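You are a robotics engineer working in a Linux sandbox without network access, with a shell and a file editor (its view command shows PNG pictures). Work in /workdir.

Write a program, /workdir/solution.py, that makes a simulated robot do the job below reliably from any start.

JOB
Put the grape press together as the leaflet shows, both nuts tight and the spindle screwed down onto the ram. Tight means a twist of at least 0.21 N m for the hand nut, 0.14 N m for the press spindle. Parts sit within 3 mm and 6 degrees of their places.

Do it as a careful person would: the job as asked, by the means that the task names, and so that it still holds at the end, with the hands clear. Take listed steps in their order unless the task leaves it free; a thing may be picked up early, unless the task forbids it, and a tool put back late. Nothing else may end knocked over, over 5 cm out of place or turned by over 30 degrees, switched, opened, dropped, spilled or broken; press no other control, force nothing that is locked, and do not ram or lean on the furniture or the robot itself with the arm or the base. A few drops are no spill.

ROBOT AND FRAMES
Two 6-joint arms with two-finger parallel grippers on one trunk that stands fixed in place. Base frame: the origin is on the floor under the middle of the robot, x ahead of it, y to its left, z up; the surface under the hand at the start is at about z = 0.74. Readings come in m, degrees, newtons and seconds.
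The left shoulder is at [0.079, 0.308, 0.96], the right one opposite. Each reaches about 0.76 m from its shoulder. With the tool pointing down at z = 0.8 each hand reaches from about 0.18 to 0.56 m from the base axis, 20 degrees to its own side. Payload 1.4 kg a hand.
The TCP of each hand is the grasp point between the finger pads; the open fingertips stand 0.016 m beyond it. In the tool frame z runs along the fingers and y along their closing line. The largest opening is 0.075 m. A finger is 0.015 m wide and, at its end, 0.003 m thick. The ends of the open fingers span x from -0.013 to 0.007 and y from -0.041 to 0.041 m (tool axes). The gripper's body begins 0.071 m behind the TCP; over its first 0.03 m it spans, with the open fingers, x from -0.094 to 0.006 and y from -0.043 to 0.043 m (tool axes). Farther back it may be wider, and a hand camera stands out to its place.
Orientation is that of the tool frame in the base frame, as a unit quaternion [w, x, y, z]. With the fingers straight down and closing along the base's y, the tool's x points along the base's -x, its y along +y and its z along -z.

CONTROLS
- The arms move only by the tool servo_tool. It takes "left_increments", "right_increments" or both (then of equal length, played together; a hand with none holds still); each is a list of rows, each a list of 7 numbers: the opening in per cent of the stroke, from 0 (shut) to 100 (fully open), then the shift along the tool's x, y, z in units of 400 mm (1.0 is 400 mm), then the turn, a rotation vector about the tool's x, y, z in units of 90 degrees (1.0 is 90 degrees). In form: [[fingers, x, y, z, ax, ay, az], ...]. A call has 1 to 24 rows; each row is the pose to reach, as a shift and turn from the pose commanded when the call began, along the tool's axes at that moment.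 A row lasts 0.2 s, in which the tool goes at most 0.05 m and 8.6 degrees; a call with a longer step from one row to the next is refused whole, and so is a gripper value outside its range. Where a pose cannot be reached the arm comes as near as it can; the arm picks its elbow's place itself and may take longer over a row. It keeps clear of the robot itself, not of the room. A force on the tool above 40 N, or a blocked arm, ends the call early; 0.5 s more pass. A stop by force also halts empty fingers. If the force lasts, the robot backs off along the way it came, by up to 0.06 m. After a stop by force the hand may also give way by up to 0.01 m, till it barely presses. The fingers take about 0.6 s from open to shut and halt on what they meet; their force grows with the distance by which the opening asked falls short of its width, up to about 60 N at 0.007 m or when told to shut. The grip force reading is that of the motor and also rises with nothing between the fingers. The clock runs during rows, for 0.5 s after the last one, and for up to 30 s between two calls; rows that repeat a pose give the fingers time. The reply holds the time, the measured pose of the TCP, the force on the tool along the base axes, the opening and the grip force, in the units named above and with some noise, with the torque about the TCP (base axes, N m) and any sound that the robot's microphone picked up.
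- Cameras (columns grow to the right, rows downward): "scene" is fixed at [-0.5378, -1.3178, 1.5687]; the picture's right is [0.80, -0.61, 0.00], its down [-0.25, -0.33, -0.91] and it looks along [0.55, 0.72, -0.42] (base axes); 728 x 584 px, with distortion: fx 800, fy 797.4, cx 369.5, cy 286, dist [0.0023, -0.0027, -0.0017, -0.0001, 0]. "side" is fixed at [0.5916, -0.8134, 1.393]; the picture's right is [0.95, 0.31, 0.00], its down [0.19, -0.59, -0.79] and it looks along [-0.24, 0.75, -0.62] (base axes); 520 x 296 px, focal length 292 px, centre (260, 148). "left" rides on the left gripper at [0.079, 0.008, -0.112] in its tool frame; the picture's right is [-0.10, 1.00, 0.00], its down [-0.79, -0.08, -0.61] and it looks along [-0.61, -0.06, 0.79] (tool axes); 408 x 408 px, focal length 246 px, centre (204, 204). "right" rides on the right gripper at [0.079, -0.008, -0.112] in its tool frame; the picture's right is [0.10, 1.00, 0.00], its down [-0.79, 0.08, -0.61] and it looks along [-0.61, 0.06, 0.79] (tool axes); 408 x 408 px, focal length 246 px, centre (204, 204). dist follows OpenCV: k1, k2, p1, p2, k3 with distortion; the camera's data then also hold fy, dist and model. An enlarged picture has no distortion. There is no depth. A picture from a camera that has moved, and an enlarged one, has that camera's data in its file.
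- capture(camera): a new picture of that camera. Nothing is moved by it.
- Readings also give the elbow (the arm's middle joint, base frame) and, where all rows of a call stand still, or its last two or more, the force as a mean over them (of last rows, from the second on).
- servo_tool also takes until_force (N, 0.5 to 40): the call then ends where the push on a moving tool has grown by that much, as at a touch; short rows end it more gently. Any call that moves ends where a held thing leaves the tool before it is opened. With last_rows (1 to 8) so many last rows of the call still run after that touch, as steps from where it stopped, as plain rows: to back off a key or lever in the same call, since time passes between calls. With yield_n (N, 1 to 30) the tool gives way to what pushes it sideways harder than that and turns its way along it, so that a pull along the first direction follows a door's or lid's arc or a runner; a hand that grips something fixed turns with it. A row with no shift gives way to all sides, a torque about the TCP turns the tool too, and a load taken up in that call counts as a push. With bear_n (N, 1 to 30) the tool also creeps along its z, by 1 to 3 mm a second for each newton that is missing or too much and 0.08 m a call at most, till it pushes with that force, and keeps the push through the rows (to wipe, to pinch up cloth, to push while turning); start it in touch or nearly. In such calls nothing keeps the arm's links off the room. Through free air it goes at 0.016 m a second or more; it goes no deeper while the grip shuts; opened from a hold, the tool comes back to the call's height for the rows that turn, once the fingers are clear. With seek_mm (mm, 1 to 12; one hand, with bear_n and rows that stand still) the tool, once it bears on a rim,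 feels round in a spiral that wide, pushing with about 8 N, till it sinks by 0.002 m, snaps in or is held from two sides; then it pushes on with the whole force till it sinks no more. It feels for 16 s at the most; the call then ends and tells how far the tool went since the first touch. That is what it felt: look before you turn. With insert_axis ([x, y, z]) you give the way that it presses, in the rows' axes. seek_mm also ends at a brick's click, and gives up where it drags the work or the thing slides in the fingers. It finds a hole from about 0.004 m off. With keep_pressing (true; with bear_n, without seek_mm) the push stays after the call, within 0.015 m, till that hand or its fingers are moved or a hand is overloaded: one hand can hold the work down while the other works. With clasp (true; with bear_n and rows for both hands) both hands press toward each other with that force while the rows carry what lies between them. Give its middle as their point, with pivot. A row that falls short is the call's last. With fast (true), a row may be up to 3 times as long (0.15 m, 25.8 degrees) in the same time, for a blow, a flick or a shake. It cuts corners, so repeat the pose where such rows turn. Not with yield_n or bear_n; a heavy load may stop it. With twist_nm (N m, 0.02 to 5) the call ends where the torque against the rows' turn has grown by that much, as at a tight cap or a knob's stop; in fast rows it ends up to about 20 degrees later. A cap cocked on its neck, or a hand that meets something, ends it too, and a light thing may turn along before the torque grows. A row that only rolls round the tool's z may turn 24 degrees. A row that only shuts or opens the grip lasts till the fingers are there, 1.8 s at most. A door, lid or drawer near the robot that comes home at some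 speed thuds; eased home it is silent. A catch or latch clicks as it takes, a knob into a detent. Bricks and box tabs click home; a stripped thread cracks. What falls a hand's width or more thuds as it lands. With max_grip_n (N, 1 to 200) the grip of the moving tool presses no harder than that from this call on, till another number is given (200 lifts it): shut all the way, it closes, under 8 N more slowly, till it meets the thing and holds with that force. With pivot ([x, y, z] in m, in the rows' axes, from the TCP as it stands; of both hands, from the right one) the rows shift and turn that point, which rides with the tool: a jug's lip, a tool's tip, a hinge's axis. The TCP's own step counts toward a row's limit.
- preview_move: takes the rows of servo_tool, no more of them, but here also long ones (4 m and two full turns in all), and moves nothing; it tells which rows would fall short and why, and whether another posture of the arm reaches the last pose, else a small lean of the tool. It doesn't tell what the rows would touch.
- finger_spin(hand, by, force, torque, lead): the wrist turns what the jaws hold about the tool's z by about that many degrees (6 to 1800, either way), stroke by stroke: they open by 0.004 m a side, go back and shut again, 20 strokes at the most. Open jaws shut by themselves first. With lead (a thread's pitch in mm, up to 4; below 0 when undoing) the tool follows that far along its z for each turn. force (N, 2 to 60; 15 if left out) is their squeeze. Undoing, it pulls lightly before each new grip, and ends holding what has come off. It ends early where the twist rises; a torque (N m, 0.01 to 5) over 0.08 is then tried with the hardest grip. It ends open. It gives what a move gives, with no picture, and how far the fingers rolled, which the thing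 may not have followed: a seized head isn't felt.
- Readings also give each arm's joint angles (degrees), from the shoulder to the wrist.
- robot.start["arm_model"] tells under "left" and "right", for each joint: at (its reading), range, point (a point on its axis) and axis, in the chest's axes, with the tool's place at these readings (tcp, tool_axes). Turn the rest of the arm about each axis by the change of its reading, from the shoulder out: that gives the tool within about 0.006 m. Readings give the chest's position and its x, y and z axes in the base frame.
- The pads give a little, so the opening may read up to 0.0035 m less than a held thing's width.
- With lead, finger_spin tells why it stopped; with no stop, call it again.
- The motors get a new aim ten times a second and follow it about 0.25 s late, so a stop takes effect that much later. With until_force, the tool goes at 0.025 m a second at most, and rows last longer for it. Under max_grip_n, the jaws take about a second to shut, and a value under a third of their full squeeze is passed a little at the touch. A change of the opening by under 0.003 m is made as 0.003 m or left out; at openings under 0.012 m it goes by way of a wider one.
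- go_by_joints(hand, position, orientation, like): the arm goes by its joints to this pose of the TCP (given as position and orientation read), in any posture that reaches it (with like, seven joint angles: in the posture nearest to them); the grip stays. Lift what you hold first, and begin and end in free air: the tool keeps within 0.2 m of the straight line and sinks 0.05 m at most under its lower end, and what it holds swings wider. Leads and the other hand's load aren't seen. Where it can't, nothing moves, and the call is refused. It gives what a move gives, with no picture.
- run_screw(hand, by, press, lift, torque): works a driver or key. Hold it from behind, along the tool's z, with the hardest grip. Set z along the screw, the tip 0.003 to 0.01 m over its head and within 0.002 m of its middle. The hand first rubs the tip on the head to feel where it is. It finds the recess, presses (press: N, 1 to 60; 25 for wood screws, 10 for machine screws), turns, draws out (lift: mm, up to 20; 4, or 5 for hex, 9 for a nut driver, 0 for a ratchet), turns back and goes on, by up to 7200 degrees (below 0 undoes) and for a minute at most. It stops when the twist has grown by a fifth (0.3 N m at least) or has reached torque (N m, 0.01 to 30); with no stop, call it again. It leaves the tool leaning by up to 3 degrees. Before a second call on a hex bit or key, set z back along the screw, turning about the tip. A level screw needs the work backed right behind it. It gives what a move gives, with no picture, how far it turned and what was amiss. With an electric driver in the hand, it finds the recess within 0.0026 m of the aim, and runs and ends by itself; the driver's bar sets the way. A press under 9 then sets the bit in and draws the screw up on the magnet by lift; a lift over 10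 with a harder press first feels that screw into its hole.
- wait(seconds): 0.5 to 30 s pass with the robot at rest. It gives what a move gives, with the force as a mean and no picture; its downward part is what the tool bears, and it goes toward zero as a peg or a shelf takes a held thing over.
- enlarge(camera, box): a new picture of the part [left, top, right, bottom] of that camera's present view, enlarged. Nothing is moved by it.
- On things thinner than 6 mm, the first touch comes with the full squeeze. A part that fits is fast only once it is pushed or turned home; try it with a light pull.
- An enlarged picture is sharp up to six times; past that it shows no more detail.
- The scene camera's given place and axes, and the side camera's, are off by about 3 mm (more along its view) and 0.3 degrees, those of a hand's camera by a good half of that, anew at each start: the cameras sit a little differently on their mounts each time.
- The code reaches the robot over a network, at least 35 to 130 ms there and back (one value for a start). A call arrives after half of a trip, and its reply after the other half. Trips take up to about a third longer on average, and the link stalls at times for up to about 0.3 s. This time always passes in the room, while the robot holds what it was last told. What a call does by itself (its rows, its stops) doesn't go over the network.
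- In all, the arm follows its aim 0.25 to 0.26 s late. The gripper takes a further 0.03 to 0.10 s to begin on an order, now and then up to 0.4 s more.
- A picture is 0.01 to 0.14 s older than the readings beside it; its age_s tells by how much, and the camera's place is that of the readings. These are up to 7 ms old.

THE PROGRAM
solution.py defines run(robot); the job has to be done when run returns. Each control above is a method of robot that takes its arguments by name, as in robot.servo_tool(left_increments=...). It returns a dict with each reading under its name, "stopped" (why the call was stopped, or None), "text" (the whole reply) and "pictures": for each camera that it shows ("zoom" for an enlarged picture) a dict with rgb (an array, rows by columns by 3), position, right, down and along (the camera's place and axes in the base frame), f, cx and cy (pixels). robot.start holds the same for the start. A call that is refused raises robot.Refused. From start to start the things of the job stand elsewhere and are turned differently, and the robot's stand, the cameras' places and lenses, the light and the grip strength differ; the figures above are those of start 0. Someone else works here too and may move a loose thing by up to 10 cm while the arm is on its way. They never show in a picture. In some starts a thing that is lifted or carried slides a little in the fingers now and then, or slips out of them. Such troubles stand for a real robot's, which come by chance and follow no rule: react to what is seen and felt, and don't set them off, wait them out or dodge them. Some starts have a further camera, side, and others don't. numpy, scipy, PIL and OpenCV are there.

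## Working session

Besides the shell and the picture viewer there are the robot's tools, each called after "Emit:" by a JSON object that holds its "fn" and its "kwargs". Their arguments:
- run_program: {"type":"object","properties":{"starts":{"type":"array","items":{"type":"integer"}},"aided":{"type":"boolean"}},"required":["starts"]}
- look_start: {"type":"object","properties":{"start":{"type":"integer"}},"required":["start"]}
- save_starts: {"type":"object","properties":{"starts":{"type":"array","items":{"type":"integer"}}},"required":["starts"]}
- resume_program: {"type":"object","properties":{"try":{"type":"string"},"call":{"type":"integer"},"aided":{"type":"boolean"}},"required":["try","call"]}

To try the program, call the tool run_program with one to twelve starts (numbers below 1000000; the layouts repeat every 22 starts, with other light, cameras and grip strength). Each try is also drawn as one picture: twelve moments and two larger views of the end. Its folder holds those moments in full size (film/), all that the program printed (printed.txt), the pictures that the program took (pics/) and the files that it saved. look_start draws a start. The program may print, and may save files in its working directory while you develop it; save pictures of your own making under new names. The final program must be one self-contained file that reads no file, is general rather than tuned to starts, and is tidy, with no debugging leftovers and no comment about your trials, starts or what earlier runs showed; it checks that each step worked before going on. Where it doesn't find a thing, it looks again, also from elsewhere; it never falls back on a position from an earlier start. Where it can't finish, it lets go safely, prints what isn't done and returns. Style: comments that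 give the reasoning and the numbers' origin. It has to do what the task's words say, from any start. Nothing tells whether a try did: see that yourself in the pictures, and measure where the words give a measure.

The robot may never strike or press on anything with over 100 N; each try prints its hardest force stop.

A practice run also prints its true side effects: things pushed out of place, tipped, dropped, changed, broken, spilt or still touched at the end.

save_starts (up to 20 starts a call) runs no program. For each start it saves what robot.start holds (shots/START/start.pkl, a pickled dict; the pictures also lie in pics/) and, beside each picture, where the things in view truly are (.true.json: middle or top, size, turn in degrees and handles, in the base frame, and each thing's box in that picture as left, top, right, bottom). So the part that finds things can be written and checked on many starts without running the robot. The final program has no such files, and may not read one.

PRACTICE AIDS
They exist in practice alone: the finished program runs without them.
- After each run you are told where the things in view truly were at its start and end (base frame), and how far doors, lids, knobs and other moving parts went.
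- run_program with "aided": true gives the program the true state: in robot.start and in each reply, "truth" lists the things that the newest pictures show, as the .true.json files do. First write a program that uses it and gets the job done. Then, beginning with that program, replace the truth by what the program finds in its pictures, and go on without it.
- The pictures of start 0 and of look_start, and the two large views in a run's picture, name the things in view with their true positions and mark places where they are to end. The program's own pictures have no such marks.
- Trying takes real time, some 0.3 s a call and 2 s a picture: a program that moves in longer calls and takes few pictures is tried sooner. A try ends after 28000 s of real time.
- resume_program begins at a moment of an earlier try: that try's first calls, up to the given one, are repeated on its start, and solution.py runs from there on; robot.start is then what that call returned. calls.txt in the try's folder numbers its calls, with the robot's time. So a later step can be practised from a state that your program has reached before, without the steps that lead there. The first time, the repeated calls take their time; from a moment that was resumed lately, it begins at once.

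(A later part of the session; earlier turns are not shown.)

```bash
cd /workdir && cat src/h_plan.py; cat src/f_belief.py | head -130
```

```text
# ---------------------------------------------------------------------------
# Planning: which hand takes a part how, where it changes grip, and how the arm gets there
# ---------------------------------------------------------------------------
ROOM = 20 * MM          # kept on the way
STRAY = 40 * MM         # how far the soft arm may swing off its path at full speed; slower, it strays that much less
GAP = 12 * MM           # how much wider than a part the fingers open
REACH_IN = 32 * MM      # from this far back the fingers go in straight
REGRIP = 2.5            # the cost of setting a part down and taking it up again


class Surroundings:
    """All that an arm has to keep clear of, leaving out the things in `but`."""

    def __init__(self, world, hand, but=()):
        self.hand = hand
        self.solids = [world.trunk] + [(thing.shape, thing.pose) for thing in world.known(but) if not thing.held]
        other = next(h for h in world.hands if h is not hand)
        self.other = [balls[FINGERS:] for balls in other.arm.balls(other.q, other.arm.opening)]

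    def balls(self, q, opening):
        """The arm's balls; those of body and links, which were measured more coarsely, are made larger."""
        centres, radii = self.hand.arm.balls(q, opening)
        return centres, radii + np.where(np.arange(len(radii)) < FINGERS, 0, radii / 5)

    @staticmethod
    def distance(centres, radii, solids, most=1.5 * ROOM):
        """The least distance of each set of balls from the solids, up to `most`."""
        least = np.full(centres.shape[:-1], most)
        radii = np.broadcast_to(radii, least.shape)
        for shape, pose in solids:
            local = apply(inv(pose), centres)
            near = np.maximum(shape.bounds[0] - local, local - shape.bounds[1]).max(axis=-1) < radii + least
            least[near] = np.minimum(least[near], shape.distance(local[near]) - radii[near])
        return least.min(axis=-1)

    def clearance(self, q, opening, held=None, most=1.5 * ROOM):
        """How far the arm and what it holds are from everything else, for a stack of postures."""
        centres, radii = self.balls(q, opening)
        apart = (lengths(centres[:, FINGERS:, None] - self.other[0]) - self.other[1]).min(axis=-1) - radii[FINGERS:]
        if held:
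            T = self.hand.arm.tool(q) @ held.local
            centres = np.concatenate([centres, held.shape.skin @ T[:, :3, :3].swapaxes(1, 2) + T[:, None, :3, 3]], axis=1)
            radii = np.r_[radii, np.zeros(len(held.shape.skin))]
        return np.minimum.reduce([self.distance(centres, radii, self.solids, most), apart.min(axis=-1), self.hand.arm.folded(q),
                                  (centres[..., 2] - radii).min(axis=-1) - TABLE])

    def opening(self, tool, width):
        """The opening that gives the fingers the most room on their way in to a pose."""
        q = self.hand.arm.joints(np.array([tool @ shift(0, 0, -back) for back in np.linspace(0, REACH_IN, 5)]))
        openings = np.minimum(width + GAP * np.array([0.7, 1, 1.3, 1.6, 2]), STROKE)
        rooms = [self.distance(*(part[..., :FINGERS, :] if part.ndim > 1 else part[:FINGERS] for part in self.balls(q, opening)),
                               self.solids).min() - opening / 20 for opening in openings]
        return openings[np.argmax(rooms)]

    def exposure(self, points):
        """What it would cost to lose a part there: more from higher up, over other things, and toward the trunk."""
        crowd = sum(np.exp(-(lengths((points - apply(pose, shape.middle))[..., :2]) / (0.7 * shape.radius + 0.03)) ** 2)
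                    for shape, pose in self.solids[1:])
        return (points[..., 2] - TABLE) / 0.1 + crowd + 3 * ramp(points[..., 0], 0.24, 0.17)

    def detours(self, ends):
        """Postures round the way between two others: with the arm drawn back, and with the tool higher or aside."""
        arm, between = self.hand.arm, np.linspace(*ends, 5)
        raised = [q + np.array([0, -back, fold, back - fold - tip, 0, 0]) * DEG
                  for q in between[::2] for back in (6, 14, 28, 45) for fold in (-12, 5, 25) for tip in (0, 20)]
        tools = arm.tool(between)
        low, high = sorted(tools[[0, -1], 2, 3])
        asides = [0 * X] + [(0.12 if heading % 90 else 0.07) * radial(heading) for heading in range(0, 360, 45)]
        aside = arm.joints(np.array([shift(*way + Z * (height - T[2, 3])) @ T for T in tools for way in asides
                                     for height in (low + 0.015, (low + high) / 2 + 0.03, high + 0.015, high + 0.08)]))
        return np.vstack([self.hand.within_range(np.array(raised), 3 * DEG), aside[slack(aside - self.hand.offset) > 4 * DEG]])

    def path(self, goal, opening, held=None):
        """Postures to go through from the present one to the goal. Parts are carried low and over the bare table."""
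        arm, ends = self.hand.arm, np.array([self.hand.q, goal])
        nodes = np.vstack([ends, self.detours(ends)])
        tight, places = self.clearance(ends, opening, held), arm.tool(ends)[:, :3, 3]

        def clear(q, room):
            # Next to its ends the way may be as narrow as they are.
            away = lengths(arm.tool(q)[:, None, :3, 3] - places)
            return self.clearance(q, opening, held) > np.minimum(room, (tight - 1.5 * MM + 0.15 * away).min(axis=1))

        for room in (ROOM, ROOM / 2):
            free = nodes[clear(nodes, room)]
            apart = lengths((free[:, None] - free) * [1, 1, 1, 0.6, 0.5, 0.3])
            costs = apart + 0.2
            if held:
                middles = (arm.tool(free) @ held.local)[:, :3] @ np.r_[held.shape.middle, 1]
                legs = middles - middles[:, None]
                costs += 1.2 * lengths(legs) * sum(self.exposure(middles[:, None] + share * legs) for share in (0.125, 0.375, 0.625, 0.875))
            tried = set()
            while len(tried) < 800:
                total, before = shortest_path(costs, indices=0, return_predecessors=True)
                if total[1] == np.inf:
                    break
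                way = [1]
                while way[0]:
                    way.insert(0, before[way[0]])
                legs = [leg for leg in zip(way, way[1:]) if leg not in tried]
                if not legs:
                    return list(free[way[1:]])
                i, j = legs[0]
                tried.add((i, j))
                if not clear(np.linspace(free[i], free[j], 3 + int(norm(free[j] - free[i]) / (2.5 * DEG))), room).all():
                    costs[i, j] = costs[j, i] = np.inf
                    # Legs that begin and end near these two postures are likely to be blocked as well.
                    alike = np.outer(*np.exp(-(apart[[i, j]] / 0.35) ** 2))
                    costs += 0.8 * (alike + alike.T)
        raise Trouble(f"the {arm.side} arm finds no clear way")

    def paced(self, start, goal, opening, held):
        """Runs of postures a row apart, one run to a call: easing in and out, and slower where there is less room."""
        q = np.linspace(start, goal, 41)
        steps = row_lengths(self.hand.arm.tool(q))
        room = self.clearance((q[1:] + q[:-1]) / 2, opening, held, 2.5 * STRAY)
        along = np.cumsum(steps) - steps / 2
        # The pace changes by 0.12 of the full speed from row to row; it is down well before a narrow spot.
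        paces = np.r_[np.clip(room / (2.5 * STRAY), 0.18, 0.6 if held else 0.9), 0.15, 0.15]
        paces = np.sqrt(paces ** 2 + 0.24 * np.abs(along[:, None] - np.r_[along, 0, steps.sum()])).min(axis=1)
        times = np.r_[0, np.cumsum(steps / paces + 1e-6)]
        if times[-1] > MOST_ROWS - 3:
            middle = q[np.searchsorted(times, times[-1] / 2)]
            return self.paced(start, middle, opening, held) + self.paced(middle, goal, opening, held)
        shares = np.interp(np.linspace(0, times[-1], math.ceil(times[-1]) + 1)[1:], times, np.linspace(0, 1, 41))
        return [start + shares[:, None] * (goal - start)]


class Planner:
    def __init__(self, world):
        self.world = world

    def rate(self, hand, thing, place, grips, roughly=False, spare=1.0, planned=()):
        """The cost of each grip on the thing at a place, for each of its equal turns; inf where it won't do.

        `roughly` asks only whether the arm reaches; `spare` scales the margins asked for; `planned` are
        places to count as filled.
        """
        tools = place.pose @ thing.kind.turns @ np.array([grip.pose for grip in grips])[:, None]
        # The pads are to lie beside the part, not over and under it; only the large parts stand far enough off the table for more.
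        askew = np.abs(tools[..., 2, 1])
        costs = np.where(askew < (0.8 if thing.kind in (HALF, BAR) else 0.6), 4 * askew + [[grip.cost] for grip in grips], np.inf)
        fit = np.nonzero(costs < np.inf)
        # The empty hand comes and goes along its fingers, the part along the place's way.
        poses = [tools[fit] @ shift(0, 0, -back) for back in ((0,) if roughly else (0, 0.4 * REACH_IN, REACH_IN))]
        poses += [shift(*stop) @ tools[fit] for stop in place.way[:1 if roughly else None]]
        q = hand.arm.joints(np.stack(poses, axis=1))
        loose = slack(q - hand.offset).min(axis=1)
        # A stretched arm is softer, a nearly straight one bobs up and down, and a wrist bent far sideways follows less well.
        stretch = ramp(q[:, 0, 2], 75 * DEG, LOWEST[2]) + (q[:, 0, 4] / HIGHEST[4]) ** 2
        stretch += 2 * place.guided * ramp(q[..., 2].min(axis=1), 38 * DEG, 28 * DEG)
        own = np.where(loose > spare * 2.5 * DEG, stretch + 2 * ramp(loose, 14 * DEG, 2.5 * DEG) ** 2, np.inf)
        if not roughly:
            around = Surroundings(self.world, hand, [thing])
            around.solids += [(other.kind.shape, other.pose) for other in planned]
            widths = np.array([grip.width for grip in grips])[fit[0]]
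            for width in set(widths):
                some = (widths == width) & (own < np.inf)
                centres, radii = around.balls(q[some], width + GAP)
                room = np.minimum(around.distance(centres, radii, around.solids), hand.arm.folded(q[some])).min(axis=1, initial=1)
                # The open fingers also have to get past the part itself, which looks the same at every turn.
                itself = around.distance(centres[:, :3], radii, [(thing.shape, place.pose)]).min(axis=1, initial=1)
                # A lean that is a little off takes the camera and the body much farther off than the fingers.
                table = (centres[:, 0, :, 2] - radii - 6 * MM * (np.arange(len(radii)) >= FINGERS)).min(axis=1, initial=1) - TABLE
                own[some] += np.where(np.minimum.reduce([room, itself, table]) > (spare - 0.5) * 3 * MM,
                                      3 * ramp(room, 14 * MM, 0) ** 2 + 2 * ramp(itself, 4.5 * MM, 1.5 * MM)
                                      + 1.5 * ramp(table, 2.5 * MM, 0), np.inf)
            own += 6 * self.world.behind_trunk(hand, poses[2], apply(place.pose, thing.shape.middle))
            if place.owner:
                landmarks = apply(place.owner.root.pose, place.owner.root.shape.skin[:60])
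                own += 2 * ramp(self.world.cameras[hand].shows(shift(*place.way[-1]) @ tools[fit], landmarks), 0.15, 0)
        if place.guided and thing.kind is SPINDLE:
            # From above, its knob hides its tip.
            eyes = (inv(place.pose) @ tools[fit] @ self.world.cameras[hand].local)[:, :3, 3]
            own += 5 * ramp(unit(eyes)[:, 2], math.cos(29 * DEG), math.cos(17 * DEG))
        costs[fit] += own
        # What has failed here before is shunned: that hand a little, and that very grip more.
        failed = [grip for who, grip, spot in thing.setbacks if who is hand and norm(spot - place.pose[:3, 3]) < 0.06]
        return costs + [[len(failed) + 2.5 * failed.count(grip.square)] for grip in grips]

    def spare_places(self, thing):
        """Where the thing can be set down between grips: in its holder, or on the table amid the things' places."""
        kind, others = thing.kind, self.world.known([thing])
        places = [rack for rack in self.world.racks
                  if rack.kind is kind and rack.owner.known and self.world.sitter(rack) in (None, thing)]
        points = np.vstack(self.world.trodden + [apply(other.pose, other.shape.skin) for other in self.world.known() if not other.held])
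        table = cv2.convexHull(points[points[:, 2] < TABLE + 0.03, :2].astype(np.float32))
        cells = np.array([(x, y, 0) for x in np.arange(0.22, 0.66, 0.035) for y in np.arange(-0.45, 0.75, 0.035)
                          if cv2.pointPolygonTest(table, (float(x), float(y)), True) > 0.6 * kind.shape.radius])
        solids = [(other.shape, other.pose) for other in others]
        for rest, wobble in kind.layings:
            for pose in kind.lying(30, [rest]):
                room = Surroundings.distance(apply(pose, kind.shape.skin[:60]) + cells[:, None], 0, solids)
                places += [Socket(None, kind, shift(*cell) @ pose, wobble=wobble) for cell in cells[room > ROOM]]
        if thing.held and not thing.home.owner and Surroundings.distance(apply(thing.home.pose, kind.shape.skin), 0, solids) > 0:
            places.append(thing.home)
        return places

    def haven(self, thing, shunned=()):
        """The nearest spare place, away from the `shunned` things, where the hand can set down what it holds; or None."""
        def cost(place):
            near = sum(ramp(norm((place.pose[:3, 3] - other.middle)[:2]) - other.shape.radius, 0.16, 0.08) for other in shunned)
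            return norm(gap(thing.pose, place.pose)[:3]) + place.wobble + near / 2

        places = sorted(self.spare_places(thing), key=cost)
        # Where the fingertips stand out beyond the part, it has to be let go a little above the table.
        raised = [Socket(None, thing.kind, shift(0, 0, 6 * MM) @ place.pose, wobble=place.wobble) for place in places if not place.owner]
        options = itertools.chain(((place, 0.4) for place in places + raised), [(thing.home, 0.15)])
        return next((place for place, spare in options
                     if self.rate(thing.parent, thing, place, [thing.grip], spare=spare).min() < np.inf), None)

    def takes(self, thing, spare):
        """For each hand and grip: the cost of taking the thing where it is, and the Grip to go in with."""
        place, grips, found = thing.place, thing.kind.grips, []
        for hand in self.world.hands:
            found += zip(self.rate(hand, thing, place, grips, spare=spare).min(axis=1), grips)
        if min(cost for cost, _ in found) > 4:
            for k, (hand, grip) in enumerate(itertools.product(self.world.hands, grips)):
                costs = self.rate(hand, thing, place, grip.makeshifts, spare=0.6 * spare).min(axis=1) + 1
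                if costs.min() < found[k][0]:
                    found[k] = costs.min(), grip.makeshifts[costs.argmin()]
        # A part that lies on top of it would be lifted along and fall.
        lifted = apply(thing.pose, thing.shape.skin) + np.array([5, 12, 22])[:, None, None] * MM * Z
        pinned = Surroundings.distance(lifted, 0, [(other.shape, other.pose) for other in self.world.loose([thing])]).min() < -1 * MM
        return [(cost + 10 * pinned, grip) for cost, grip in found]

    def easiest(self, thing):
        """The cost, the hand and the Grip of the best way to take a thing."""
        holds = zip(self.takes(thing, 1), itertools.product(self.world.hands, thing.kind.grips))
        return min(((cost, hand, grip) for (cost, grip), (hand, _) in holds), key=lambda take: take[0])

    def blocker(self, thing):
        """A loose part that makes this one so hard to take that it is better moved first, or None."""
        best, least = None, min(self.easiest(thing)[0], 25)
        for other in self.world.loose([thing]) if least > 2 * REGRIP else ():
            if norm(other.middle - thing.middle) < 0.12 + other.shape.radius + thing.shape.radius:
                other.found = False
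                cost = self.easiest(thing)[0] + REGRIP
                other.found = True
                if cost < least and (cost := cost + self.easiest(other)[0] / 2) < least:
                    best, least = other, cost
        return best

    def route(self, thing, goal, spare=1.0):
        """The first leg of the best way to the goal: the hand, its Grip, the place to go to, and the whole cost."""
        kind, hands = thing.kind, self.world.hands
        holds = list(itertools.product(hands, kind.grips))
        if thing.held:
            first = [(np.inf, None)] * len(holds) + [(0, thing.grip)]
            holds.append((thing.parent, thing.grip))
        else:
            first = self.takes(thing, spare)

        def row(place, roughly):
            costs = [self.rate(hand, thing, place, kind.grips, roughly, spare).min(axis=1) for hand in hands]
            if thing.held:
                # A part that is in the hand already is worth narrower margins.
                costs.append(self.rate(thing.parent, thing, place, [holds[-1][1]], roughly, 0.4 * spare).min(axis=1))
            detour = sum(norm((place.pose - end.pose)[:2, 3]) for end in (thing, goal)) - norm((thing.pose - goal.pose)[:2, 3])
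            return np.concatenate(costs) + (place is not goal) * (REGRIP + place.wobble + 1.5 * detour) / 2

        taking = np.array([cost for cost, _ in first])
        places, costs = [goal], row(goal, False)[None]
        if (taking + costs[0]).min() > taking.min() + costs[0].min() + REGRIP or np.isinf(taking + costs[0]).all():
            places += self.spare_places(thing)
            costs = np.array([costs[0]] + [row(place, True) for place in places[1:]])
        # Places are checked for room only once the best way leads through them.
        checked = np.arange(len(places)) == 0
        # Once a part has fallen over, the way is planned afresh.
        last = checked | [place.wobble == TOPPLES for place in places]
        while True:
            onward, steps = np.where(last, 0, np.inf), []
            for _ in range(3):
                totals = costs + onward[:, None]
                by_hold = totals.min(axis=0)
                steps.append((totals.argmin(axis=0), (costs + by_hold).argmin(axis=1)))
                onward = np.where(last, 0, (costs + by_hold).min(axis=1))
            hold, total = (taking + by_hold).argmin(), (taking + by_hold).min()
            if total == np.inf:
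                raise Trouble(f"no hand gets the {kind.name} to its place")
            way = [steps[-1][0][hold]]
            for next_place, next_hold in steps[-2::-1]:
                way.append(way[-1] if last[way[-1]] else next_place[next_hold[way[-1]]])
            if checked[way].all():
                return holds[hold][0], first[hold][1], places[way[0]], total
            for k in way:
                if not checked[k]:
                    costs[k], checked[k] = row(places[k], False), True
            # The longer the search, the more an unchecked place has to promise.
            costs[~checked] += 0.01

    def strokes(self, thing, thread):
        """The hand, the Grip and the turns to go through, clockwise, that screw a knob down in few and easy strokes."""
        kind, options = thing.kind, []
        wide = [Grip(grip.pose, min(grip.width + GAP, STROKE - GAP), grip.cost) for grip in kind.grips
                if grip.width > 0.03 and grip.pose[2, 2] < -0.3]
        ends = [Socket(None, kind, kind.stance(pose), [(0, 0, 0)]) for pose in (thing.pose, thread.pose)]
        for hand in self.world.hands:
            costs = np.maximum(*[self.rate(hand, thing, place, wide) for place in ends])
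            for (grip, row), first, count in itertools.product(zip(wide, costs), range(len(kind.turns)), range(3, 14)):
                run = first - np.arange(count)
                options.append((row[run].mean() + 12 / (count - 1), hand, grip, run * math.tau / len(kind.turns)))
        cost, *best = min(options, key=lambda option: option[0])
        if cost == np.inf:
            raise Trouble(f"no hand can turn the {kind.name}")
        return best


# ---------------------------------------------------------------------------
# One Kalman filter holds the errors of the arms, the cameras and the things together. The
# readings are off by millimetres and degrees, so every picture also calibrates the arm.
# ---------------------------------------------------------------------------
class Frame:
    """A pose relative to a parent frame (None: the base), known to within a small step along its own axes."""

    def __init__(self, belief, parent, local, doubt):
        self.belief, self.parent, self.local = belief, parent, local
        self.terms = belief.add(self, doubt)

    @property
    def pose(self):
        return self.local if self.parent is None else self.parent.pose @ self.local

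    def motions(self):
        """How each of the filter's terms would move this frame, told in the base frame."""
        M = self.belief.motions(self.parent)
        M[:, self.terms] += adjoint(self.pose)
        return M

    def correct(self, error):
        self.local = moved(self.local, error)


class Hand(Frame):
    """Where an arm's tool truly is: each joint's reading is off by a fixed part and one that wanders with posture."""

    FIXED, WANDER, BACKLASH = 1.2 * DEG, 0.2 * DEG, 0.03 * DEG

    def __init__(self, belief, arm):
        super().__init__(belief, None, None, np.diag(np.repeat([self.FIXED, self.WANDER], 6)) ** 2)
        self.arm, self.errors, self.aged_at = arm, np.zeros(12), arm.q

    @property
    def offset(self):
        return self.errors[:6] + self.errors[6:]

    @property
    def q(self):
        return self.arm.q + self.offset

    @property
    def pose(self):
        return self.arm.tool(self.q)

    def within_range(self, q, spare):
        """The nearest posture whose readings keep that far from the joints' ends."""
        return np.clip(q, LOWEST + self.offset + spare, HIGHEST + self.offset - spare)

    def motions(self):
        M = self.belief.motions(None)
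        M[:, self.terms] = np.tile(adjoint(shift(*self.pose[:3, 3])) @ self.arm.jacobian(self.q), 2)
        return M

    def correct(self, error):
        self.errors += error

    def age(self):
        """Forgets the wandering part as far as the arm has moved; a joint that has stirred may have backlash."""
        travel = np.abs(self.arm.q - self.aged_at)
        self.aged_at = self.arm.q
        kept = math.exp(-norm(travel) / (120 * DEG))
        terms, P = np.arange(self.terms.start + 6, self.terms.stop), self.belief.doubt
        self.errors[6:] *= kept
        P[terms] *= kept
        P[:, terms] *= kept
        P[terms, terms] += (1 - kept ** 2) * self.WANDER ** 2 + np.minimum(travel / 4, self.BACKLASH) ** 2


class Belief:
    def __init__(self):
        self.frames, self.doubt = [], np.zeros((0, 0))

    def add(self, frame, doubt):
        terms = slice(len(self.doubt), len(self.doubt) + len(doubt))
        self.doubt = np.pad(self.doubt, (0, len(doubt)))
        self.doubt[terms, terms] = doubt
        self.frames.append(frame)
        return terms

    def motions(self, frame):
        return np.zeros((6, len(self.doubt))) if frame is None else frame.motions()

    def between(self, frame, other):
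        """The frame's pose in the other's, and how the filter's terms move it along its own axes."""
        pose = frame.pose
        H = adjoint(inv(pose)) @ (frame.motions() - self.motions(other))
        return pose if other is None else inv(other.pose) @ pose, H

    def doubt_between(self, frame, other):
        H = self.between(frame, other)[1]
        return H @ self.doubt @ H.T

    def loosen(self, frame, doubt):
        self.doubt[frame.terms, frame.terms] += doubt

    def restart(self, frame, parent, local, doubt):
        frame.parent, frame.local = parent, local
        self.doubt[frame.terms] = self.doubt[:, frame.terms] = 0
        self.loosen(frame, doubt)

    def attach(self, frame, parent):
        """Lets the frame ride on another parent from now on."""
        local, H = self.between(frame, parent)
        frame.parent, frame.local = parent, local
        change = np.eye(len(self.doubt))
        change[frame.terms] = H
        self.doubt = change @ self.doubt @ change.T

    def fuse(self, frame, other, pose, weight, pull=0):
        """Takes in that the frame lies at `pose` in the other's, with that inverse covariance."""
        total = np.zeros(len(self.doubt))
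        for _ in range(2):
            expected, H = self.between(frame, other)
            gain = self.doubt @ H.T @ np.linalg.inv(np.eye(6) + weight @ H @ self.doubt @ H.T)
            errors = gain @ (weight @ (step_to(expected, pose) + H @ total) + pull)
            for each in self.frames:
                each.correct((errors - total)[each.terms])
            total = errors
        self.doubt -= gain @ weight @ H @ self.doubt
        self.doubt = (self.doubt + self.doubt.T) / 2
```

```bash
cd /workdir && sed -n 1,288p src/g_world.py
```

```text
# ---------------------------------------------------------------------------
# The world: finding the things and keeping track of them
# ---------------------------------------------------------------------------
ARM_REACH = 0.80        # nothing of the job lies farther from both shoulders
HALF_TURN = turn(Z * math.pi)
# Pressed onto its seat, a part slides by 1 to 3 mm as the soft wrist gives way, and one with a small foot
# tips. Where that matters, it is let go this many mm above the seat.
HOVER = 1.2


def along_own(pose, doubt, axes):
    """A covariance given along other axes and about their origin, told along the pose's own."""
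    A = adjoint(inv(pose) @ axes)
    return A @ doubt @ A.T


def touch(shape):
    """How near a fallen part has to seem to something to count as touching it."""
    return np.clip(shape.radius / 4, 5 * MM, 9 * MM)


class Thing(Frame):
    def __init__(self, belief, kind):
        super().__init__(belief, None, UPRIGHT, np.zeros((6, 6)))
        self.kind, self.shape = kind, kind.shape
        self.found = False      # and not lost since
        self.socket = None      # the place that it sits in, unless that is the bare table
        self.home = None        # the place that it was last taken from
        self.lost_at = None     # where it was when it got lost, until it is picked up
        self.strayed = False    # whether it has ever got lost
        self.perched = False    # whether it has fallen on or against something, and so may lie at any slant
        self.misses = 0         # how often it wasn't where it had been seen, since it was last in a hand
        self.taken = None       # the Grip that it was meant to be taken with
        self.setbacks = []      # the hands, Grips and spots with which taking or putting it has failed

    @property
    def middle(self):
        return apply(self.pose, self.shape.middle)

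    @property
    def known(self):
        return self.found and self.root.found

    @property
    def root(self):
        """The thing at the bottom of those that it sits on."""
        return self.parent.root if isinstance(self.parent, Thing) else self

    @property
    def held(self):
        return self.known and isinstance(self.parent, Hand)

    @property
    def place(self):
        """Where it is, as a Socket with the way out of it."""
        if self.socket:
            return Socket(self.parent, self.kind, inv(self.parent.pose) @ self.kind.stance(self.pose),
                          self.socket.stops / MM, self.socket.guided)
        wobble = next((wobble for rest, wobble in self.kind.layings if min(rest[2, 2], self.pose[2, 2]) > 0.98), 0)
        return Socket(None, self.kind, self.kind.stance(self.pose), wobble=wobble)

    @property
    def grip(self):
        """The Grip that it is truly held in, with a round thing's roll taken out."""
        pose = inv(self.local)
        roll = math.atan2(pose[0, 1], pose[1, 1]) * self.kind.round
        return Grip(turn(Z * roll) @ pose, self.parent.arm.opening, square=self.taken)

    def play(self, mm, degrees):
        """The covariance of sliding so far: any way in the fingers, else across the table, but for a part that fell."""
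        if not self.held:
            fallen = 0.4 * self.perched
            mm, degrees = np.array([1, 1, fallen]) * mm, np.array([fallen, fallen, 1]) * degrees
        return along_own(self.pose, spread(mm, degrees), shift(*self.middle))


def over(depth):
    """The stops for a part that a rod or hole takes over `depth` mm above its seat."""
    return (0, depth + 11, 2.5), (0, depth + 3, 0.8)


class Socket:
    """A place for a kind of part: on the press, in a holder or, with no owner, on the table.

    `stops` are the points on the way in at which to look and correct: mm along its x, mm upward, and how
    near the part has to be there. A `guided` part is led by a rod or hole from the last stop on.
    """

    def __init__(self, owner, kind, local, stops=((0, 25, 6), (0, 6, 2.5)), guided=False, wobble=0):
        self.owner, self.kind, self.local, self.guided, self.wobble = owner, kind, local, guided, wobble
        self.stops = np.array([*stops, *[(0, HOVER, 1.2)] * (wobble == TOTTERS)]) * MM
        self.start = self       # where the fingers leave the part

    @property
    def hovers(self):
        return self.stops[-1, 1] < 2 * HOVER * MM

    @property
    def pose(self):
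        return self.owner.pose @ self.local if self.owner else self.local

    @property
    def way(self):
        """The stops as shifts in the base frame."""
        return self.stops[:, :2] @ (self.pose[:3, [0, 2]].T if self.owner else np.array([X, Z]))

    def miss(self, thing):
        """The step from this place to the thing, leaving out turns that make no difference."""
        step = min((step_to(self.pose @ S, thing.pose) for S in self.kind.turns), key=lambda s: norm(s[3:]))
        step[5] *= not self.kind.round
        return step

    def near(self, thing):
        """Whether the thing stands on this seat, so that it only has to be shifted a little."""
        miss = self.miss(thing)
        return self.hovers and norm(miss[:2]) < 7 * MM and miss[2] < 4 * MM and norm(miss[3:5]) < 4 * DEG


class Camera(Frame):
    def __init__(self, belief, hand, picture):
        self.given = inv(hand.arm.read) @ camera_pose(picture)
        super().__init__(belief, hand, self.given, spread(2, 0.25))
        self.name, self.whole = hand.arm.side, View.of(picture)
        # The gripper's body, low in the middle of the picture, is a neutral grey.
        height, width = picture["rgb"].shape[:2]
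        body = picture["rgb"][3 * height // 4:, 3 * width // 8:5 * width // 8].mean(axis=(0, 1))
        self.balance = body.mean() / body

    def shows(self, tools, points):
        """The share of the points that lie in the picture's upper half, clear of the gripper, for a stack of tool poses."""
        seen_at = np.linalg.inv(tools @ self.local)[..., :3, :] @ np.c_[points, np.ones(len(points))].T
        pixels = self.whole.project(seen_at.swapaxes(-1, -2))
        return (self.whole.inside(pixels) & (pixels[..., 1] < self.whole.centre[1])).mean(axis=-1)


class World:
    def __init__(self, robot):
        self.robot, self.belief = robot, Belief()
        self.hands = [Hand(self.belief, Arm(robot, side)) for side in ("left", "right")]
        self.cameras = {hand: Camera(self.belief, hand, robot.start["pictures"][hand.arm.side]) for hand in self.hands}
        self.things = [Thing(self.belief, kind) for kind in KINDS for _ in range(kind.count)]
        self.trunk = trunk_shape(), shift(*robot.start["chest position"])
        self.leads = []         # spots that are worth a look for what is missing
        self.strays = []        # the kinds of the things that have got lost, until they have been looked for
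        self.trodden = []       # points on which things have stood, so the table is there
        self.thorough = False   # whether things are looked for that may have fallen
        self.lenient = False    # whether a poorer likeness will do, since no better one is to be found
        holder, stand = self.one(HOLDER), self.one(TUBE_STAND)
        self.racks = [Socket(stand, TUBE, shift(0, y * MM, PEG_FOOT * MM), over(PEG_TOP - PEG_FOOT), True)
                      for y in (-PEG_Y, PEG_Y)]
        self.racks += [Socket(holder, STAPLE, shift(x * MM, 0, (HOLDER_TOP - LEG) * MM), over(LEG), True)
                       for x in STAPLE_HOLES]
        self.racks += [Socket(holder, SPINDLE, shift(SPINDLE_HOLE * MM, 0, 0), over(HOLDER_TOP), True)]
        self.sockets = list(self.racks)     # and the places in the press that have been worked on

    def all(self, kind):
        return [thing for thing in self.things if thing.kind is kind]

    def one(self, kind):
        return self.all(kind)[0]

    def known(self, but=()):
        return [thing for thing in self.things if thing.known and thing not in but]

    def loose(self, but=()):
        """The parts that lie about."""
        return [thing for thing in self.known(but) if thing.kind.mass and thing.parent is None]

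    def doubt(self, frame, other):
        """How far off the one may be, sideways, as seen from the other."""
        return math.sqrt(np.linalg.eigvalsh(self.belief.doubt_between(frame, other)[:3, :3])[-1])

    def sitter(self, socket):
        return next((thing for thing in self.known() if thing.socket is socket), None)

    def grasp(self, hand, thing, grip):
        """The pads bring a part to their middle and square it up; along them it stays where it was."""
        error = min((step_to(thing.place.pose @ S @ grip.pose, hand.pose) for S in thing.kind.turns), key=norm)
        squared = error * [0, 1, 0, 1, 0, 1]
        self.trodden.append(apply(thing.pose, thing.shape.skin))
        thing.home, thing.taken = thing.socket or thing.place, grip
        thing.lost_at, thing.perched, thing.misses = None, False, 0
        self.belief.attach(thing, hand)
        thing.local, thing.socket = moved(UPRIGHT, squared) @ thing.local, None
        doubt = spread(1, (2.5, 2, 2.5)) + np.outer(squared, squared) / 3
        self.belief.loosen(thing, along_own(thing.pose, doubt, hand.pose))
        hand.arm.carry(thing.kind.mass, apply(thing.local, thing.shape.middle))

    def release(self, thing, place):
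        self.belief.attach(thing, place.owner)
        thing.socket = place if place.owner else None
        self.belief.loosen(thing, spread(1.5, 1.5))

    def bed(self, thing, place):
        """A part that seems to lie on its seat lies flat on it. That leaves the pictures only two axes to tell."""
        miss = place.miss(thing) * [0, 0, 1, 1, 1, 0]
        if place.owner and abs(miss[2]) < 5 * MM and norm(miss[3:]) < 5 * DEG:
            weight = np.diag([0, 0, 1, 1, 1, 0]) @ np.linalg.inv(spread(0.4, 0.5))
            self.belief.fuse(thing, place.owner, moved(thing.local, -miss), weight)

    def lose(self, thing):
        self.leads.append(thing.middle)
        self.strays.append(thing.kind)
        self.thorough = thing.strayed = True
        thing.misses += not thing.held
        if thing.held:
            # A part that slips out tells nothing against the place that it was bound for.
            del thing.setbacks[-1:]
        if thing.lost_at is None and thing.kind.mass:
            thing.lost_at = thing.middle
        self.belief.attach(thing, None)
        thing.found, thing.socket = False, None

    # --- pictures

    def picture(self, camera, points=None):
        """A new View: the whole picture, or enlarged to the given points in the base frame."""
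        if points is None:
            picture = self.robot.capture(camera=camera.name)["pictures"][camera.name]
        else:
            whole, points = camera.whole, apply(inv(camera.pose), points)
            pixels = np.clip(whole.project(points), 0, whole.size)
            low, high = pixels.min(axis=0), pixels.max(axis=0)
            least = max(1 / 6, whole.focal / max(points[:, 2].mean(), 0.1) / FINEST)
            size = np.floor(whole.size * np.clip(((high - low) / whole.size).max(), least, 1))
            corner = np.round(np.clip((low + high - size) / 2, 0, whole.size - size))
            box = [int(v) for v in (*corner, *(corner + size))]
            picture = self.robot.enlarge(camera=camera.name, box=box)["pictures"]["zoom"]
        # The camera's place has more digits than the hand's reading.
        arm = camera.parent.arm
        arm.read = camera_pose(picture) @ inv(camera.given)
        arm.q = arm.joints(arm.read)
        for hand in self.hands:
            hand.age()
        return View.of(picture, camera.balance)

    def robot_balls(self, camera):
        """The balls of both arms in a camera's frame, without those round the camera itself."""
        centres, radii = map(np.concatenate, zip(*(hand.arm.balls(hand.q, hand.arm.opening) for hand in self.hands)))
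        centres = apply(inv(camera.pose), centres)
        ahead = centres[:, 2] > radii + 0.012
        return centres[ahead], radii[ahead] + 0.8 * MM

    def cover(self, camera, shape, pose, but):
        """A test of which points (camera's frame) on a shape are hidden by the robot or by other things."""
        middle, to_camera = apply(pose, shape.middle), inv(camera.pose)

        def in_the_way(centres, radii):
            along = np.clip(centres @ middle / (middle @ middle), 0, 1)
            return lengths(centres - along[..., None] * middle) < radii + shape.radius + 0.03

        centres, radii = self.robot_balls(camera)
        near = in_the_way(centres, radii)
        centres, radii = centres[near], radii[near]
        solids = [(thing.shape, to_camera @ thing.pose) for thing in self.things
                  if thing is not but and (thing.known or (thing.found and thing.root is but))]
        solids = [(s, inv(T)) for s, T in solids if in_the_way(apply(T, s.middle), s.extent)]
        solids.append((self.trunk[0], inv(to_camera @ self.trunk[1])))

        def hidden(points):
            along = np.clip(points @ centres.T / (points ** 2).sum(axis=1)[:, None], 0, 1)
            covered = (lengths(centres - along[..., None] * points[:, None]) < radii).any(axis=1)
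            for solid, T in solids:
                covered |= solid.hides(apply(T, points), T[:3, 3])
            return covered
        return hidden

    def behind_trunk(self, hand, tools, point):
        """Whether the robot's trunk hides a point from the hand's camera, for a pose of the tool or a stack of them."""
        eyes = (tools @ self.cameras[hand].local)[..., None, :3, 3]
        sight = point + np.linspace(0.1, 0.95, 12)[:, None] * (eyes - point)
        return self.trunk[0].distance(apply(inv(self.trunk[1]), sight)).min(axis=-1) < 5 * MM

    def in_sight(self, hand, tool, thing):
        """Whether, from this pose of the tool, the things round about leave most of a thing free to be seen."""
        points, eye = apply(thing.pose, thing.shape.skin[:30]), (tool @ self.cameras[hand].local)[:3, 3]
        hidden = np.zeros(len(points), bool)
        for other in self.known():
            if other.root is not thing.root and norm(other.middle - eye) < norm(thing.middle - eye) + other.shape.extent:
                hidden |= other.shape.hides(apply(inv(other.pose), points), apply(inv(other.pose), eye))
        return hidden.mean() < 0.3 and not self.behind_trunk(hand, tool, thing.middle)

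    def fit(self, view, camera, thing, extra=0, near=None):
        """The best Fit of a thing, searched for as widely as it is in doubt and by `extra` more, or just `near` a pose."""
        guess, shape = inv(camera.pose) @ thing.pose, thing.shape
        doubt = self.belief.doubt_between(thing, camera) + extra
```

```bash
cd /workdir && sed -n 365,590p src/g_world.py; ls src; head -c 1500 src/a_math.py | head -5; cat exp/ed.py
```

```text
        for thing in self.known():
            # The same view errs the same way again, so older pictures mustn't outweigh the newest.
            self.belief.loosen(thing, thing.play(0.2, 0.2) if thing.held else thing.play(0.1, 0.03))
            found = self.track(view, camera, thing)
            seen |= {thing} if found else set()
            if found is False and not thing.held and not thing.socket:
                self.lose(thing)
        if closely is not None:
            view = self.picture(camera, closely)
            seen |= {thing for thing in things if thing.known and self.track(view, camera, thing)}
            for thing in things:
                if thing.kind is NUT and thing.known and thing.strayed and not thing.socket:
                    self.check_side(view, camera, thing, thing in seen)
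        return seen

    def check_side(self, view, camera, nut, seen):
        """A nut that has fallen is easily taken the wrong way round. If it was, that is put right, and is Trouble."""
        pose, before = inv(camera.pose) @ nut.pose, nut.local
        facing = unit(inv(pose)[:3, 3])[2]
        flipped = before @ turn(X * math.pi, Z * (NUT_COLLAR + 5.5) * MM)      # about the middle of its lobes
        if abs(facing) < 0.53:
            # From the side, the collar shows in the outline.
            support = self.fit(view, camera, nut, spread(1.5, 3)).support
            nut.local = flipped
            wrong = self.fit(view, camera, nut, spread(1.5, 3)).support > max(support + 0.12, 0.7)
        else:
            # Black on black, it shows only as relief: the shade bends by 0.1 or more from mm to mm, on the top by 0.05 at most.
            face = Z * (NUT_HEIGHT if facing > 0 else NUT_COLLAR)
            rays = np.array([[face + r * radial(angle) for r in range(6, 13)] for angle in range(0, 360, 3)]) * MM
            pixels = np.round(view.project(apply(pose, rays))).astype(int)
            wrong = seen and view.inside(pixels).all()
            if wrong:
                shades = view.tones.mean(axis=2)[pixels[..., 1], pixels[..., 0]].reshape(24, 5, -1).mean(axis=1)
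                wrong = (np.median(np.abs(np.diff(shades, 2)).max(axis=1)) > 0.075) == (facing > 0)
        nut.local = flipped if wrong else before
        if wrong:
            self.belief.loosen(nut, spread(2.5, 4))
            raise Trouble("the nut lies the other way round")

    # --- searching

    def clashes(self, kind, pose, camera):
        """Whether a thing at this pose would lie inside a known one, or mostly behind them."""
        points, eye = apply(pose, kind.shape.spots[:80]), camera.pose[:3, 3]
        inside, behind = np.zeros((2, len(points)), bool)
        for other in self.known():
            T = inv(other.pose)
            if norm(other.middle - pose[:3, 3]) < other.shape.extent + 2 * kind.shape.radius + 0.2:
                inside |= other.shape.distance(apply(T, points)) < 1.5 * MM
                behind |= other.shape.hides(apply(T, points), apply(T, eye))
                if other.kind is kind and kind in (STAPLE, NUT) and self.thorough:
                    # Seen end on, these are plain enough to fit on a piece of their twin, so in front of that counts too.
                    inside |= other.shape.hides(apply(T, points + 0.3 * (points - eye)), apply(T, eye))
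        return inside.mean() > 0.15 or behind.mean() > 0.6

    def likely(self, view, camera, kind, cells, pitch):
        """Those of the cells (base frame) that the picture shows with some of the kind's colour.

        With each comes a reduced picture in which the kind is small, and the reach in it of half a pitch.
        """
        middles, radius = apply(inv(camera.pose), cells), kind.shape.radius
        scales = view.focal / np.maximum(middles[:, 2], 1e-3)
        shown = view.inside(view.project(middles), -scales[:, None] * pitch / 2)
        shown &= (middles[:, 2] > 0.12) & (lengths(middles) < 0.8)
        for cell, middle, scale in zip(cells[shown], middles[shown], scales[shown]):
            level = view.reduced(radius * scale / 26)
            scale *= level.focal / view.focal
            reach = min(math.ceil(0.62 * pitch * scale), WIDEST_SCAN)
            near = int(reach + 0.7 * radius * scale)
            x, y = np.maximum(np.round(level.project(middle)).astype(int) - near, 0)
            around = level.layers[:, y:y + 2 * near, x:x + 2 * near]
            cue = around[SLANTS + kind.stuff] * (around[:SLANTS].max(axis=0) > 0.3 if kind.stuff >= PALE else 1)
            if cue.sum() > 0.08 * (radius * scale) ** 2:
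                yield cell, level, reach

    def propose(self, view, camera, kind, shape):
        """Poses on the table at which the picture suggests a thing of this kind and shape, the likeliest first."""
        to_camera, eye = inv(camera.pose), camera.pose[:3, 3]
        pitch = max(0.04, 0.6 * shape.radius)
        poses = kind.lying(12 if shape.radius > 0.04 else 20, kind.rests + kind.falls * self.thorough)
        height = apply(poses[0], shape.middle)[2]
        cells = np.array([(x, y, height) for x in np.arange(-0.4, 0.95, pitch) for y in np.arange(-1.1, 1.1, pitch)])
        away = np.min([lengths((cells - hand.arm.base)[:, :2]) for hand in self.hands], axis=0)
        found = [(*match(level, shape, to_camera @ shift(*cell * (X + Y)) @ pose, reach), pose) for cell, level, reach in
                 self.likely(view, camera, kind, cells[away < ARM_REACH + shape.extent / 2], pitch) for pose in poses
                 if kind is not LEAFLET or unit(eye - cell) @ pose[:3, 2] > 0.25]      # edge on, its drawing is just a line
        proposals = []
        for score, guess, pose in sorted(found, key=lambda entry: -entry[0])[:80]:
            middle, ray = apply(pose, shape.middle), apply(camera.pose @ guess, shape.middle) - eye
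            pose = shift(*(eye + ray * (middle - eye)[2] / ray[2] - middle)) @ pose
            again = any(norm(gap(pose, other) * [1, 1, 1, 0.1, 0.1, 0.1]) < 0.012 for other in proposals)
            if score > 0.4 and len(proposals) < 8 and not again and not self.clashes(kind, pose, camera):
                proposals.append(pose)
        return proposals

    def headroom(self, points, table=TABLE):
        """How far points are from the table and from the things on it."""
        return np.min([points[..., 2] - table] + [thing.shape.distance(apply(inv(thing.pose), points))
                                                  for thing in self.known() if not thing.held], axis=0)

    def leans(self, shape, pose):
        """Whether a shape touches anything but the table."""
        return self.headroom(apply(pose, shape.skin), 0).min() < touch(shape)

    def perch(self, shape, pose, eye):
        """The pose, slid along the line of sight to where the shape comes to rest on something; None if that is far."""
        sight = apply(pose, shape.middle) - eye
        slides = np.linspace(-0.2, 0.2, 33)[:, None] * sight
        # Its slant is known only roughly, so a few points may dip in.
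        free = (self.headroom(apply(pose, shape.skin[:70]) + slides[:, None]) < 0).mean(axis=1) < 0.04
        stops = np.flatnonzero(free[:-1] & ~free[1:])
        return shift(*slides[stops[np.abs(stops - 16).argmin()]]) @ pose if len(stops) else None

    def propped(self, shape, pose):
        """Whether a shape would stay as it lies: its middle has to be amid the points at which it touches."""
        points, middle = apply(pose, shape.skin), apply(pose, shape.middle)
        touching = points[self.headroom(points) < touch(shape), :2].astype(np.float32)
        return (len(touching) > 2 and (self.lenient or self.leans(shape, pose))
                and cv2.pointPolygonTest(cv2.convexHull(touching), middle[:2].tolist(), True) > -1.3 * touch(shape))

    def propose_fallen(self, view, camera, thing):
        """Poses, at any slant, in which a lost part may lie on or against other things."""
        shape, to_camera, eye = thing.shape, inv(camera.pose), camera.pose[:3, 3]
        pitch = max(0.04, 0.6 * shape.radius)
        steps = np.arange(-0.2, 0.21, pitch)
        cells = np.array([(x, y, TABLE + z) for x in thing.lost_at[0] + steps for y in thing.lost_at[1] + steps
                          for z in (0.025, 0.065, 0.105, 0.145)])
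        near = np.any([other.shape.distance(apply(inv(other.pose), cells)) < shape.radius for other in self.known()], axis=0)
        found = [(*match(level, shape, to_camera @ shift(*cell) @ pose, reach), level) for cell, level, reach in
                 self.likely(view, camera, thing.kind, cells[near], pitch) for pose in thing.kind.tumbles]
        tried, proposals = [], []
        for _, guess, level in sorted(found, key=lambda entry: -entry[0])[:400]:
            if len(tried) < 60 and all(norm(gap(guess, other) * [1, 1, 0.2, 0.1, 0.1, 0.1]) > 0.012 for other in tried):
                tried.append(guess)
                score, guess = climb(level, shape, guess)
                pose = self.perch(shape, camera.pose @ guess, eye)
                if pose is not None and not self.clashes(thing.kind, pose, camera) and self.propped(shape, pose):
                    proposals.append((match(level, shape, to_camera @ pose, 2)[0], pose))
        return [pose for _, pose in sorted(proposals, key=lambda entry: -entry[0])[:10]]

    def suppose(self, thing, pose, socket=None, mm=8, degrees=4):
        """Starts the thing's estimate afresh, in a socket or on the table, free to have slid and turned so far."""
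        owner = socket and socket.owner
        thing.socket = socket
        thing.perched = thing.lost_at is not None and not socket and (self.lenient or self.leans(thing.shape, pose))
        self.belief.restart(thing, owner, inv(owner.pose) @ pose if owner else pose, spread(0.3, 0.3))
        rolling = spread(0, Z * 20 * thing.kind.round)
        self.belief.loosen(thing, rolling + (spread(1, 1) if socket else thing.play(mm, degrees)))

    def search(self, hand):
        """Looks in the hand's picture for the things that are missing."""
        camera = self.cameras[hand]
        view = self.picture(camera)
        for centre, radius in zip(*self.robot_balls(camera)):
            cv2.circle(view.blind, np.round(view.project(centre)).astype(int).tolist(),
                       int(view.focal * radius / centre[2]) + 2, 1.0, -1)
        for kind in KINDS:
            missing = [thing for thing in self.all(kind) if not thing.found]
            # A tube on its peg looks like one on the table farther off, so its stand has to be known first.
            if not missing or (kind is TUBE and not self.one(TUBE_STAND).known):
                continue
            options = [(s.pose, s) for s in self.sockets if s.kind is kind and s.owner.known and not self.sitter(s)]
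            if kind is TUBE and not self.thorough:
                self.leads += [pose[:3, 3] for pose, _ in options[:1]]
            for shape in [kind.shape] * (kind is not TUBE or self.thorough) + [LADEN_STAND] * (kind is TUBE_STAND):
                options += [(pose, None) for pose in self.propose(view, camera, kind, shape)]
            if missing[0].lost_at is not None:
                options += [(pose, None) for pose in self.propose_fallen(view, camera, missing[0])]
            hints, glimpses = [], []
            for pose, socket in options:
                self.suppose(missing[0], pose, socket)
                fit = self.fit(view, camera, missing[0])
                # A corner of one white block looks like a corner of the other.
                whole = fit.share > (0.85 if kind in (HOLDER, TUBE_STAND) else 0.5)
                if whole and fit.support > 0.65 and fit.colour > 0.6:
                    hints.append((fit, pose, socket))
                elif fit.share > 0.35 and fit.sure:
                    glimpses.append((fit.merit, apply(pose, kind.shape.middle)))
            hints.sort(key=lambda hint: -hint[0].merit)
            while hints and missing:
                first = hints[0][0].pose
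                rivals = [hint for hint in hints if norm(np.cross(unit(apply(first, kind.shape.middle)),
                                                                  apply(hint[0].pose, kind.shape.middle))) < 0.03]
                hints = [hint for hint in hints if not any(hint is rival for rival in rivals)]
                if self.clashes(kind, camera.pose @ first, camera):
                    continue
                if self.confirm(missing[0], camera, rivals):
                    missing.pop(0)
            if missing and glimpses:
                self.leads.append(max(glimpses, key=lambda glimpse: glimpse[0])[1])

    def confirm(self, thing, camera, rivals):
        """Accepts the best of rival readings of one spot, if an enlarged picture bears it out."""
        corners = apply(camera.pose @ rivals[0][0].pose, thing.shape.skin)
        view = self.picture(camera, np.vstack([corners + 0.006, corners - 0.006]))
        closer = []
        for fit, pose, socket in rivals[:5]:
            self.suppose(thing, pose, socket)
            closer.append((self.fit(view, camera, thing, near=fit.pose), pose, socket))
        fit, pose, socket = max(closer, key=lambda hint: hint[0].merit + 0.1 * bool(hint[2]))
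        if thing.kind in (PAN, HOLDER):
            # Only a spout or some holes tell these from their half turn. Each fit starts from the last, so both ways get as close.
            ways = [(fit, pose)]
            for _ in range(3):
                self.suppose(thing, ways[-1][1] @ HALF_TURN)
                ways.append((self.fit(view, camera, thing, near=ways[-1][0].pose @ HALF_TURN), ways[-1][1] @ HALF_TURN))
            ways.sort(key=lambda way: -way[0].support)
            fit, pose = ways[0]
            if any(other.support > fit.support - 0.03 and turned[:3, 0] @ pose[:3, 0] < 0 for other, turned in ways):
                return False
        # Look-alikes reach a support of 0.8 at the most, and 0.7 for the kinds whose dark or mirroring edges show poorly.
        needed = min((0.72 if thing.kind in (PAN, TUBE, NUT, SPINDLE) else 0.83) + 0.03 * thing.misses, 0.86)
        thing.found = (fit.support > needed and fit.colour > 0.77) or (self.lenient and fit.support > 0.72 and fit.colour > 0.68)
        # Glare or a shadow may change the colour of a whole face, but not an outline as clear as this.
        thing.found |= fit.support > 0.92 and fit.ends > 0.8 and rivals[0][0].colour > 0.7
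        # Any grey strut has a tube's sides, but not its ends.
        thing.found &= thing.kind is not TUBE or bool(socket) or fit.ends > 0.45
        if thing.found:
            self.suppose(thing, pose, socket, 50, 20)
            self.take(fit, thing, camera)
        elif fit.support > (0.62 if rivals[0][0].sure else 0.68) and fit.colour > 0.8:
            self.leads.append(apply(pose, thing.shape.middle))
        return thing.found
a_math.py
b_arm.py
c_shapes.py
d_vision.py
e_kinds.py
f_belief.py
g_world.py
h_plan.py
i_work.py
j_job.py
import collections
import contextlib
import itertools
import math
from functools import cached_property
def sub(f,a,b,n=1):
    f=f if '/' in f else __import__('glob').glob('/workdir/src/%s_*.py'%f)[0]
    s=open(f).read(); assert s.count(a)>=1,(f,a); open(f,'w').write(s.replace(a,b) if n==0 else s.replace(a,b,n))
def cut(f,a,b,new):
    f=f if '/' in f else __import__('glob').glob('/workdir/src/%s_*.py'%f)[0]
    s=open(f).read(); i=s.index(a); j=s.index(b,i) if b else len(s); open(f,'w').write(s[:i]+new+s[j:])
```

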